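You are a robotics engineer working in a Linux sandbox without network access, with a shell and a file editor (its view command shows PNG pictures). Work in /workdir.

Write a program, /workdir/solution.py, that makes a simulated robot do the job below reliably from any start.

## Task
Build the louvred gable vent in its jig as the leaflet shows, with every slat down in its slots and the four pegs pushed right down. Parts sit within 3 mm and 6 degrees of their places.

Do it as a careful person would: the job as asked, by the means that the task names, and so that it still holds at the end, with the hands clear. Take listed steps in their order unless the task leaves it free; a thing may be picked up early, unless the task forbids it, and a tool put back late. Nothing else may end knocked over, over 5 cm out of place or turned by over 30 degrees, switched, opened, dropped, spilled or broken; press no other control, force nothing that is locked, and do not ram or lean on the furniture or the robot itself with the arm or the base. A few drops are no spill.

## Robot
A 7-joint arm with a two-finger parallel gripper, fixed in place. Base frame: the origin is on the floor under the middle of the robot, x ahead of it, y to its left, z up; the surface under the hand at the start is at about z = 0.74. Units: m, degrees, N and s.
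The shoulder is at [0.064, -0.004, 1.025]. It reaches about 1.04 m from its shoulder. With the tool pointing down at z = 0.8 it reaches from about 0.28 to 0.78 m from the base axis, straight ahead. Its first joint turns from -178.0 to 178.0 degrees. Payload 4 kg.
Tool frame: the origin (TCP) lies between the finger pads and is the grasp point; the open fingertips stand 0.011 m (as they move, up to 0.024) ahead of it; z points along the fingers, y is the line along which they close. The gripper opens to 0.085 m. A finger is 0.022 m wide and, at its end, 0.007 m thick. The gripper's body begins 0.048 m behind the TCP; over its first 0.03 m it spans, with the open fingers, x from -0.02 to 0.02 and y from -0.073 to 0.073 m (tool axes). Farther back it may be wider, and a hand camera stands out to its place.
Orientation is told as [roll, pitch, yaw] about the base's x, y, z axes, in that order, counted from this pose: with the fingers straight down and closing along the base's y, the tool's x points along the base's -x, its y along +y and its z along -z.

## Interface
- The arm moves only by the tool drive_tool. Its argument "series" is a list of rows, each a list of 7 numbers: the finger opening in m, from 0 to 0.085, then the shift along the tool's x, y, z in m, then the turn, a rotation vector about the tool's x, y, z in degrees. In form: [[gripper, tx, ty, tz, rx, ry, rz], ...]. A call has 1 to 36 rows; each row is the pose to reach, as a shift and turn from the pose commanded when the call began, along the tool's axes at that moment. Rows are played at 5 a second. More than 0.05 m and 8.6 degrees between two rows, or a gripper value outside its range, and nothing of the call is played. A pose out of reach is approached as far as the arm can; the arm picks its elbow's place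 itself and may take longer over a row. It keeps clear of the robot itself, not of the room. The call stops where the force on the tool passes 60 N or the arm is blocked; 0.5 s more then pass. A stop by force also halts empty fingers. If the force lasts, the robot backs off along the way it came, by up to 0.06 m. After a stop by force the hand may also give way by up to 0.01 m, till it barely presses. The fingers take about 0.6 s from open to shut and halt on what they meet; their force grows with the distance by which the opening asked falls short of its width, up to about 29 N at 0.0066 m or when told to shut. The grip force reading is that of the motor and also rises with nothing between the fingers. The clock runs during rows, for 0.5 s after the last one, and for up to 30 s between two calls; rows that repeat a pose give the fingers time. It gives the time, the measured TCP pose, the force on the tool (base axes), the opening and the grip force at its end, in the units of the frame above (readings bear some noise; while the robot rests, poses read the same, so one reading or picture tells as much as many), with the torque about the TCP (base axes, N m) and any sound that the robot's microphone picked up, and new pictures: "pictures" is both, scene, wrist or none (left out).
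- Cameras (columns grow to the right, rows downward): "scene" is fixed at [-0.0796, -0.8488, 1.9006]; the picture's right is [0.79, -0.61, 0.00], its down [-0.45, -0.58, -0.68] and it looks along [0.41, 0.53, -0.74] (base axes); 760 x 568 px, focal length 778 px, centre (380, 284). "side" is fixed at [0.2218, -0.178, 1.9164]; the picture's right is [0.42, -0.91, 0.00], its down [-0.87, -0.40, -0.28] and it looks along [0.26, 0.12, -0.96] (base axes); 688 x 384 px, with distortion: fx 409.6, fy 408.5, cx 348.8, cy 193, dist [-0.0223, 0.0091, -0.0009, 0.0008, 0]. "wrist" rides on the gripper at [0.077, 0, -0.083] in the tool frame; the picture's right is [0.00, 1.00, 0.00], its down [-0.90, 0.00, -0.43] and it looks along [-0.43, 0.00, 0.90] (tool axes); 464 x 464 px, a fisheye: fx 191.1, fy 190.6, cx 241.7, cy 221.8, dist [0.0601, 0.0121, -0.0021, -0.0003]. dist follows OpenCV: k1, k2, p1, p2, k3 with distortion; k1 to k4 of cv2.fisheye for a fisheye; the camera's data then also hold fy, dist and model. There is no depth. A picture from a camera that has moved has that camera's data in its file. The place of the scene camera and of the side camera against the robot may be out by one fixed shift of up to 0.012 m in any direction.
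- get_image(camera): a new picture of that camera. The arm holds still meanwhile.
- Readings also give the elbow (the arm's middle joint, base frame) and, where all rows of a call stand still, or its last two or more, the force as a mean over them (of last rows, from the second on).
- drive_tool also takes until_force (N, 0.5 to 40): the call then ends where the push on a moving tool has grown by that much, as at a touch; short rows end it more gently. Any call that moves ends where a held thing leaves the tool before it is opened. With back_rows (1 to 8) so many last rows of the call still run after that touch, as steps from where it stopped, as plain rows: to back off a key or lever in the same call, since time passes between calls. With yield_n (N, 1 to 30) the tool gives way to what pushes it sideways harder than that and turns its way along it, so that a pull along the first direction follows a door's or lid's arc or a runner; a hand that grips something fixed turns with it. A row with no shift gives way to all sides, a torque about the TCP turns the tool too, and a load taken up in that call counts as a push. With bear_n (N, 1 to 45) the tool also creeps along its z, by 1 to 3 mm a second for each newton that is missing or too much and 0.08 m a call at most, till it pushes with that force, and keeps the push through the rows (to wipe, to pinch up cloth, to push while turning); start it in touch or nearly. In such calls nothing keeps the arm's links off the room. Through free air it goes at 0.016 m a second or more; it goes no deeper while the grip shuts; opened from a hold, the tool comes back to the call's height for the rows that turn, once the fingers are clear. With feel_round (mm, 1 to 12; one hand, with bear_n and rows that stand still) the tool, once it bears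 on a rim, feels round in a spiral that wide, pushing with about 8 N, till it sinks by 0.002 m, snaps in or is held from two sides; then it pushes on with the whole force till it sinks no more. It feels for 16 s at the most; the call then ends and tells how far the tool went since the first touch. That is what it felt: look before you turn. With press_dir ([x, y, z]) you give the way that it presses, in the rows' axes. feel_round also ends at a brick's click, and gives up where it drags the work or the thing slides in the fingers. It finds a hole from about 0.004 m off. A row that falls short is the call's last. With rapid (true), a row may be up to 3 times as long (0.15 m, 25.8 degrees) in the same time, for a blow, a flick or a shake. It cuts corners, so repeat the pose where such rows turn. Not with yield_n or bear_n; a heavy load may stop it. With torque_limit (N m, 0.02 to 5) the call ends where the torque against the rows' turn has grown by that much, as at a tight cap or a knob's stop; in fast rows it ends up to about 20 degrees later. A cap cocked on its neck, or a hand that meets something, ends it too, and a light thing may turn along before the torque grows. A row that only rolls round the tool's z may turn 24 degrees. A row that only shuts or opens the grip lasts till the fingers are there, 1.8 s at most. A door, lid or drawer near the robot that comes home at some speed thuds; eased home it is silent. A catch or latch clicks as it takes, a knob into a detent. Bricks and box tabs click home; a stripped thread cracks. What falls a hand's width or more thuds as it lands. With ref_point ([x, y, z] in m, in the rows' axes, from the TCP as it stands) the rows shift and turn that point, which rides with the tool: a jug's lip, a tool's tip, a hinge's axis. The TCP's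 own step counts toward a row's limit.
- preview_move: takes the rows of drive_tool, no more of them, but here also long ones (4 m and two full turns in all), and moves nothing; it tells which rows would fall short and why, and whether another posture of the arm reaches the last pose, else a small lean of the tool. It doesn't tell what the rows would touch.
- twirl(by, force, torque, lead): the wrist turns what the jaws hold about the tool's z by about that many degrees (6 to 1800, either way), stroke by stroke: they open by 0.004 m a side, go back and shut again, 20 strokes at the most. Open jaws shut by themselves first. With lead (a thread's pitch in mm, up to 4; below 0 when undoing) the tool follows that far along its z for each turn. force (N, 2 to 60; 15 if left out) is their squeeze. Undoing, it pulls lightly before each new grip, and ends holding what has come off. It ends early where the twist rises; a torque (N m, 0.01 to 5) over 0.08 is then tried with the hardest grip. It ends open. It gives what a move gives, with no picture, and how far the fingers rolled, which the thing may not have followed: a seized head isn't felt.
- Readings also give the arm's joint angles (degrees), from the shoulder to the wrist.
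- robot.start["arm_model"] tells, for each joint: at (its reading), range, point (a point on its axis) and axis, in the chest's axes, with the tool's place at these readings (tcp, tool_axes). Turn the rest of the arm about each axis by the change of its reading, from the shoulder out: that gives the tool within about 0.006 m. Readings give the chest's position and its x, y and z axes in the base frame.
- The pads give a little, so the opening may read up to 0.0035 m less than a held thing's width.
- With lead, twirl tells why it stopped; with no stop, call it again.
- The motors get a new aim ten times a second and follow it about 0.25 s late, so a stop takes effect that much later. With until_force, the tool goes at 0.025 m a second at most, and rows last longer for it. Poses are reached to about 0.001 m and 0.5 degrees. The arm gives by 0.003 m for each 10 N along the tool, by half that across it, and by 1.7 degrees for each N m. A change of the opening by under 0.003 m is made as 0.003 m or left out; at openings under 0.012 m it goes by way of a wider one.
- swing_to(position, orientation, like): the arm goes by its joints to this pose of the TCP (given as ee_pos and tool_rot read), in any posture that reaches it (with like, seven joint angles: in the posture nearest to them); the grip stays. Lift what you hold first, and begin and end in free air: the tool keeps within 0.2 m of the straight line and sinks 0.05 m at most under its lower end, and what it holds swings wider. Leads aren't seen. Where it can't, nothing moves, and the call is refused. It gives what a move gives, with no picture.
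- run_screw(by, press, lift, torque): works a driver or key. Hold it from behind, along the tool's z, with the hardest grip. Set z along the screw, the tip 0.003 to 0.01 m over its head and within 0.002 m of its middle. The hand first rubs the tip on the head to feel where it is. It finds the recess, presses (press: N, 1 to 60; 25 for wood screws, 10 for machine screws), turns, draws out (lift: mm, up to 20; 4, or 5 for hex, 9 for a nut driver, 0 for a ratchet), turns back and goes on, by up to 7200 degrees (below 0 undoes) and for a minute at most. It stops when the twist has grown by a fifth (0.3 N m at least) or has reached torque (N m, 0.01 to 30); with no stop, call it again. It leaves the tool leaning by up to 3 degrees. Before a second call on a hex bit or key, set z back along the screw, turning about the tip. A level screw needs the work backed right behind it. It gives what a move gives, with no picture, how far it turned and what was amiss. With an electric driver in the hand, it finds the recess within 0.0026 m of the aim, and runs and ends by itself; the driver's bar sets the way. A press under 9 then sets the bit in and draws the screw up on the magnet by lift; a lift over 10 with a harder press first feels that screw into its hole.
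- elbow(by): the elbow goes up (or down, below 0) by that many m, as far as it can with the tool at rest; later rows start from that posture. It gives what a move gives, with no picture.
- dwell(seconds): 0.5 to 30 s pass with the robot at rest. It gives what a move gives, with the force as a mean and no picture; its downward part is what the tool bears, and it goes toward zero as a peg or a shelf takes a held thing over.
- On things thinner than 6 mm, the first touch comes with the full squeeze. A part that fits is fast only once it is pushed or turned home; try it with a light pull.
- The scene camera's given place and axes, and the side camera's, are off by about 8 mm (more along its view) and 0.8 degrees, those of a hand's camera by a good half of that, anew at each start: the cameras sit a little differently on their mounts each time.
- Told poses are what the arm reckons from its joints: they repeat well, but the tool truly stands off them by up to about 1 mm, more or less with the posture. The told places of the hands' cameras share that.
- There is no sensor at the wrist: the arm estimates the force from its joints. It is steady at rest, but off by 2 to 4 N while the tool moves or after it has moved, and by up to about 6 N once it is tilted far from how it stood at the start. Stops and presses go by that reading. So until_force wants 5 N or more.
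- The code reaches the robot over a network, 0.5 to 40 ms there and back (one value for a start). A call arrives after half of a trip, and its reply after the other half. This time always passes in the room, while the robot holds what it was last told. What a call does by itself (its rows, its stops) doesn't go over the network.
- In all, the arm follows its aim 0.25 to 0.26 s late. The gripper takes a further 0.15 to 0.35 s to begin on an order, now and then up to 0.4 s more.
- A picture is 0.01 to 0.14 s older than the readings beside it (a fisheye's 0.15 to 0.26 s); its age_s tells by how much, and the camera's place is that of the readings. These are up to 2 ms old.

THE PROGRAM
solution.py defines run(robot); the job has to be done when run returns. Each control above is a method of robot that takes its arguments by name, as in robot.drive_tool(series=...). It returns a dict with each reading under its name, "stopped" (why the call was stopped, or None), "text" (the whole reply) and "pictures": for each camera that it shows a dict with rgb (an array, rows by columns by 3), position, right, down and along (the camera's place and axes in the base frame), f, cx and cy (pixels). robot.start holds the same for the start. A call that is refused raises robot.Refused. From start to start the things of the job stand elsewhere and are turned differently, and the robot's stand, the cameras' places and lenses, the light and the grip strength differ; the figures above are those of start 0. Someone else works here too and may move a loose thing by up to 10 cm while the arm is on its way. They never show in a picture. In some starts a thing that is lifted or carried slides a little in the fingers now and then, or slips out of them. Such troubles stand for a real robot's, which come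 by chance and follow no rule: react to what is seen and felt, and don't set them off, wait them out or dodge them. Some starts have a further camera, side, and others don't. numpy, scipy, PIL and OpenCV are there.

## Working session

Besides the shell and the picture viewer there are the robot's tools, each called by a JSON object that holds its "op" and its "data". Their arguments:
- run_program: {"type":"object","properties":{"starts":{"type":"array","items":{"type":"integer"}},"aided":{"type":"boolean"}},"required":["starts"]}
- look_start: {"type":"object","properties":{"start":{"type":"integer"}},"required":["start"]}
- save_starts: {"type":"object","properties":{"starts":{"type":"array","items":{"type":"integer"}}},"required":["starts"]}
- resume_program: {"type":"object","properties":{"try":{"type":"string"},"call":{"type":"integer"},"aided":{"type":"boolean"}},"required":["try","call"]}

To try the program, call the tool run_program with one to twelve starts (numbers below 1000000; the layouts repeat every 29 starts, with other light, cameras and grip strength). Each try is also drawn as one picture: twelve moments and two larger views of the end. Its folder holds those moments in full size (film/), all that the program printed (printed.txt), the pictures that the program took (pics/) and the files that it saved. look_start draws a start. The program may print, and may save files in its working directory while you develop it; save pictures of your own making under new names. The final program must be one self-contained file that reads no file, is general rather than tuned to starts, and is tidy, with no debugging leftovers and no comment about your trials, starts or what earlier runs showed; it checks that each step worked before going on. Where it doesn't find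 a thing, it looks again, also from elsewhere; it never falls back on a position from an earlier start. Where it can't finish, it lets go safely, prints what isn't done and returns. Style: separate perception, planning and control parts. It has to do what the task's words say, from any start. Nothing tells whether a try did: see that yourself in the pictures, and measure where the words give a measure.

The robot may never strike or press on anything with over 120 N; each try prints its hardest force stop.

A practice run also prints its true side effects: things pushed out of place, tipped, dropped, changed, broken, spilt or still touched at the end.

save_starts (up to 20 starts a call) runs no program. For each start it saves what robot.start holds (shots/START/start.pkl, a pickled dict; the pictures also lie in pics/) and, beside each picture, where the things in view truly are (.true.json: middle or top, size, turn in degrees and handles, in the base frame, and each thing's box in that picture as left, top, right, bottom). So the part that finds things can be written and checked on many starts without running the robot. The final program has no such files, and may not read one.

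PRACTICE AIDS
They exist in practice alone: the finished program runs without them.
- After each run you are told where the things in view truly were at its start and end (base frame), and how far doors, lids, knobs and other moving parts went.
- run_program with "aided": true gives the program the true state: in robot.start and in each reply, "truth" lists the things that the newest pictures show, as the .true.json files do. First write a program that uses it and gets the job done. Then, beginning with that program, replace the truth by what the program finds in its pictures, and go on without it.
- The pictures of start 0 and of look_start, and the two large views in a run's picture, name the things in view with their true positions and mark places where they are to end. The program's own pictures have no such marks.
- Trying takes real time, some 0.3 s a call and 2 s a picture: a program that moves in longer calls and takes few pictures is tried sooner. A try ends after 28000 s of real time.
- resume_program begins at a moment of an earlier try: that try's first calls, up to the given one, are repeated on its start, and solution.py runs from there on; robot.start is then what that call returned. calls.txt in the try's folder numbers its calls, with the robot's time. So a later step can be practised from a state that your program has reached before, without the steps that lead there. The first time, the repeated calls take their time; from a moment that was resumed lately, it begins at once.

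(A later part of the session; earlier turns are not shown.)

View /workdir/v/a.png

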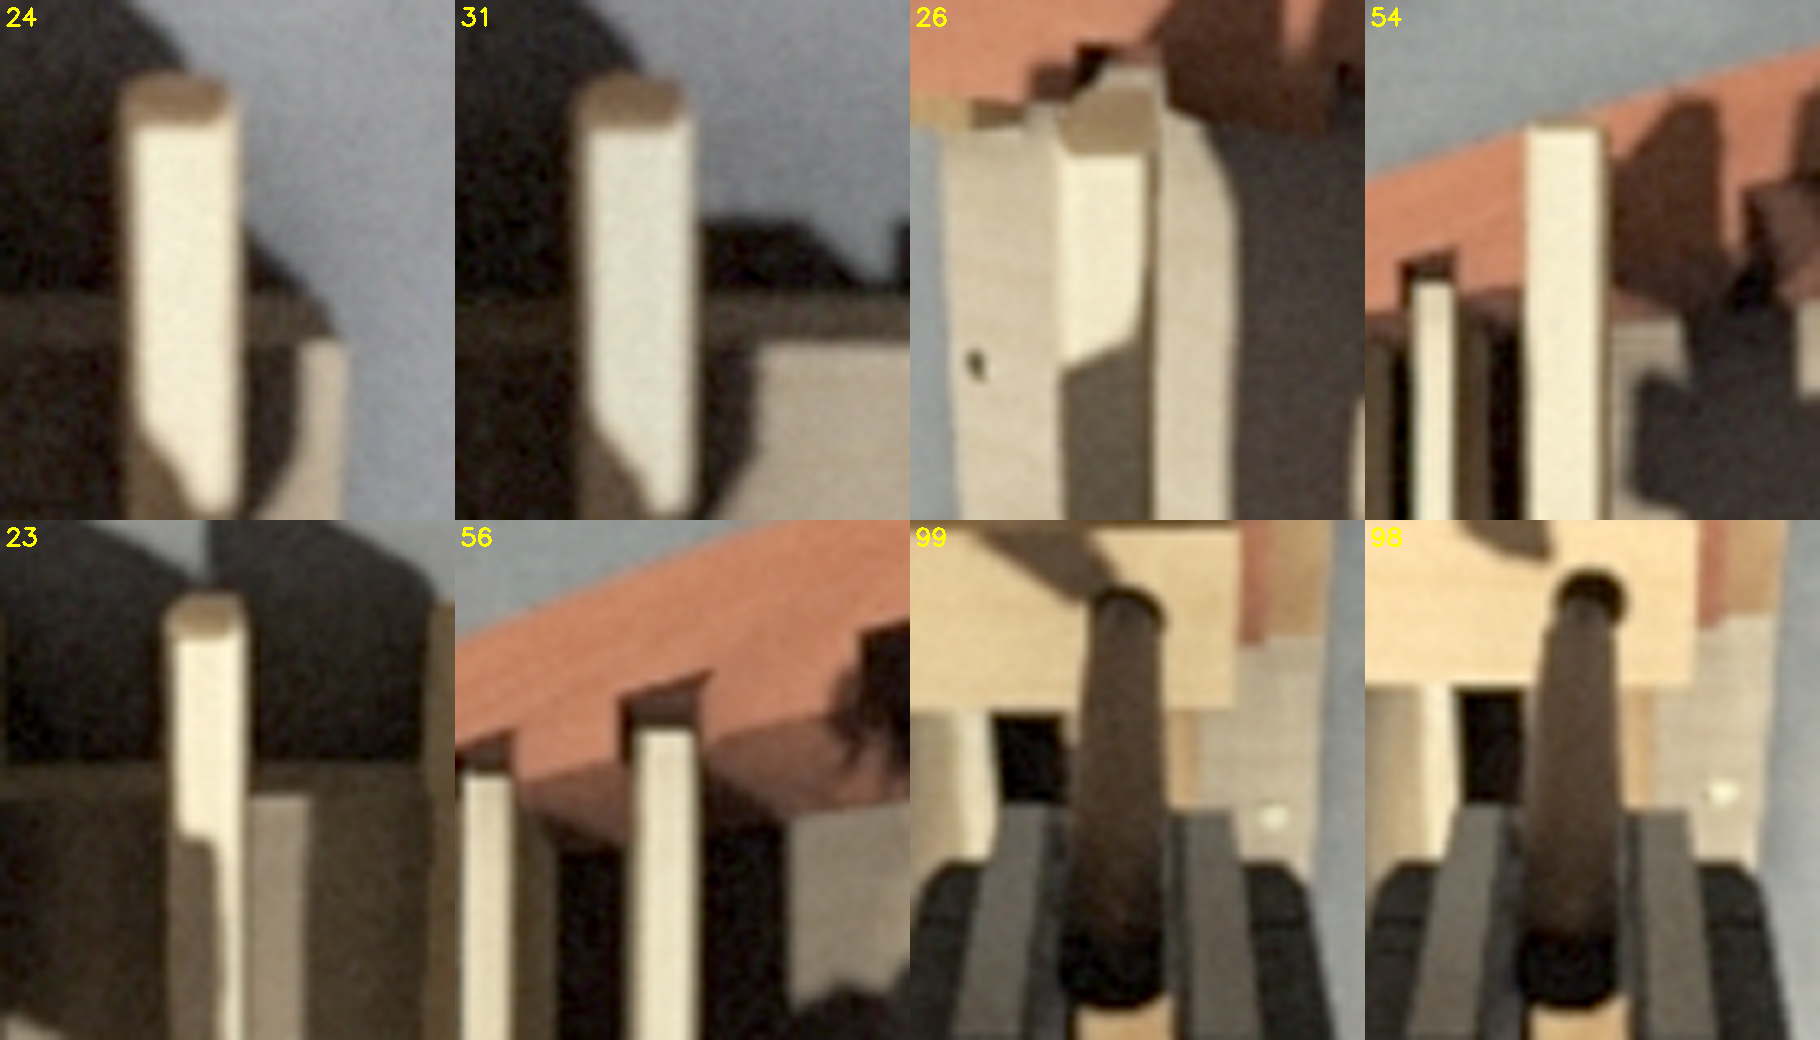

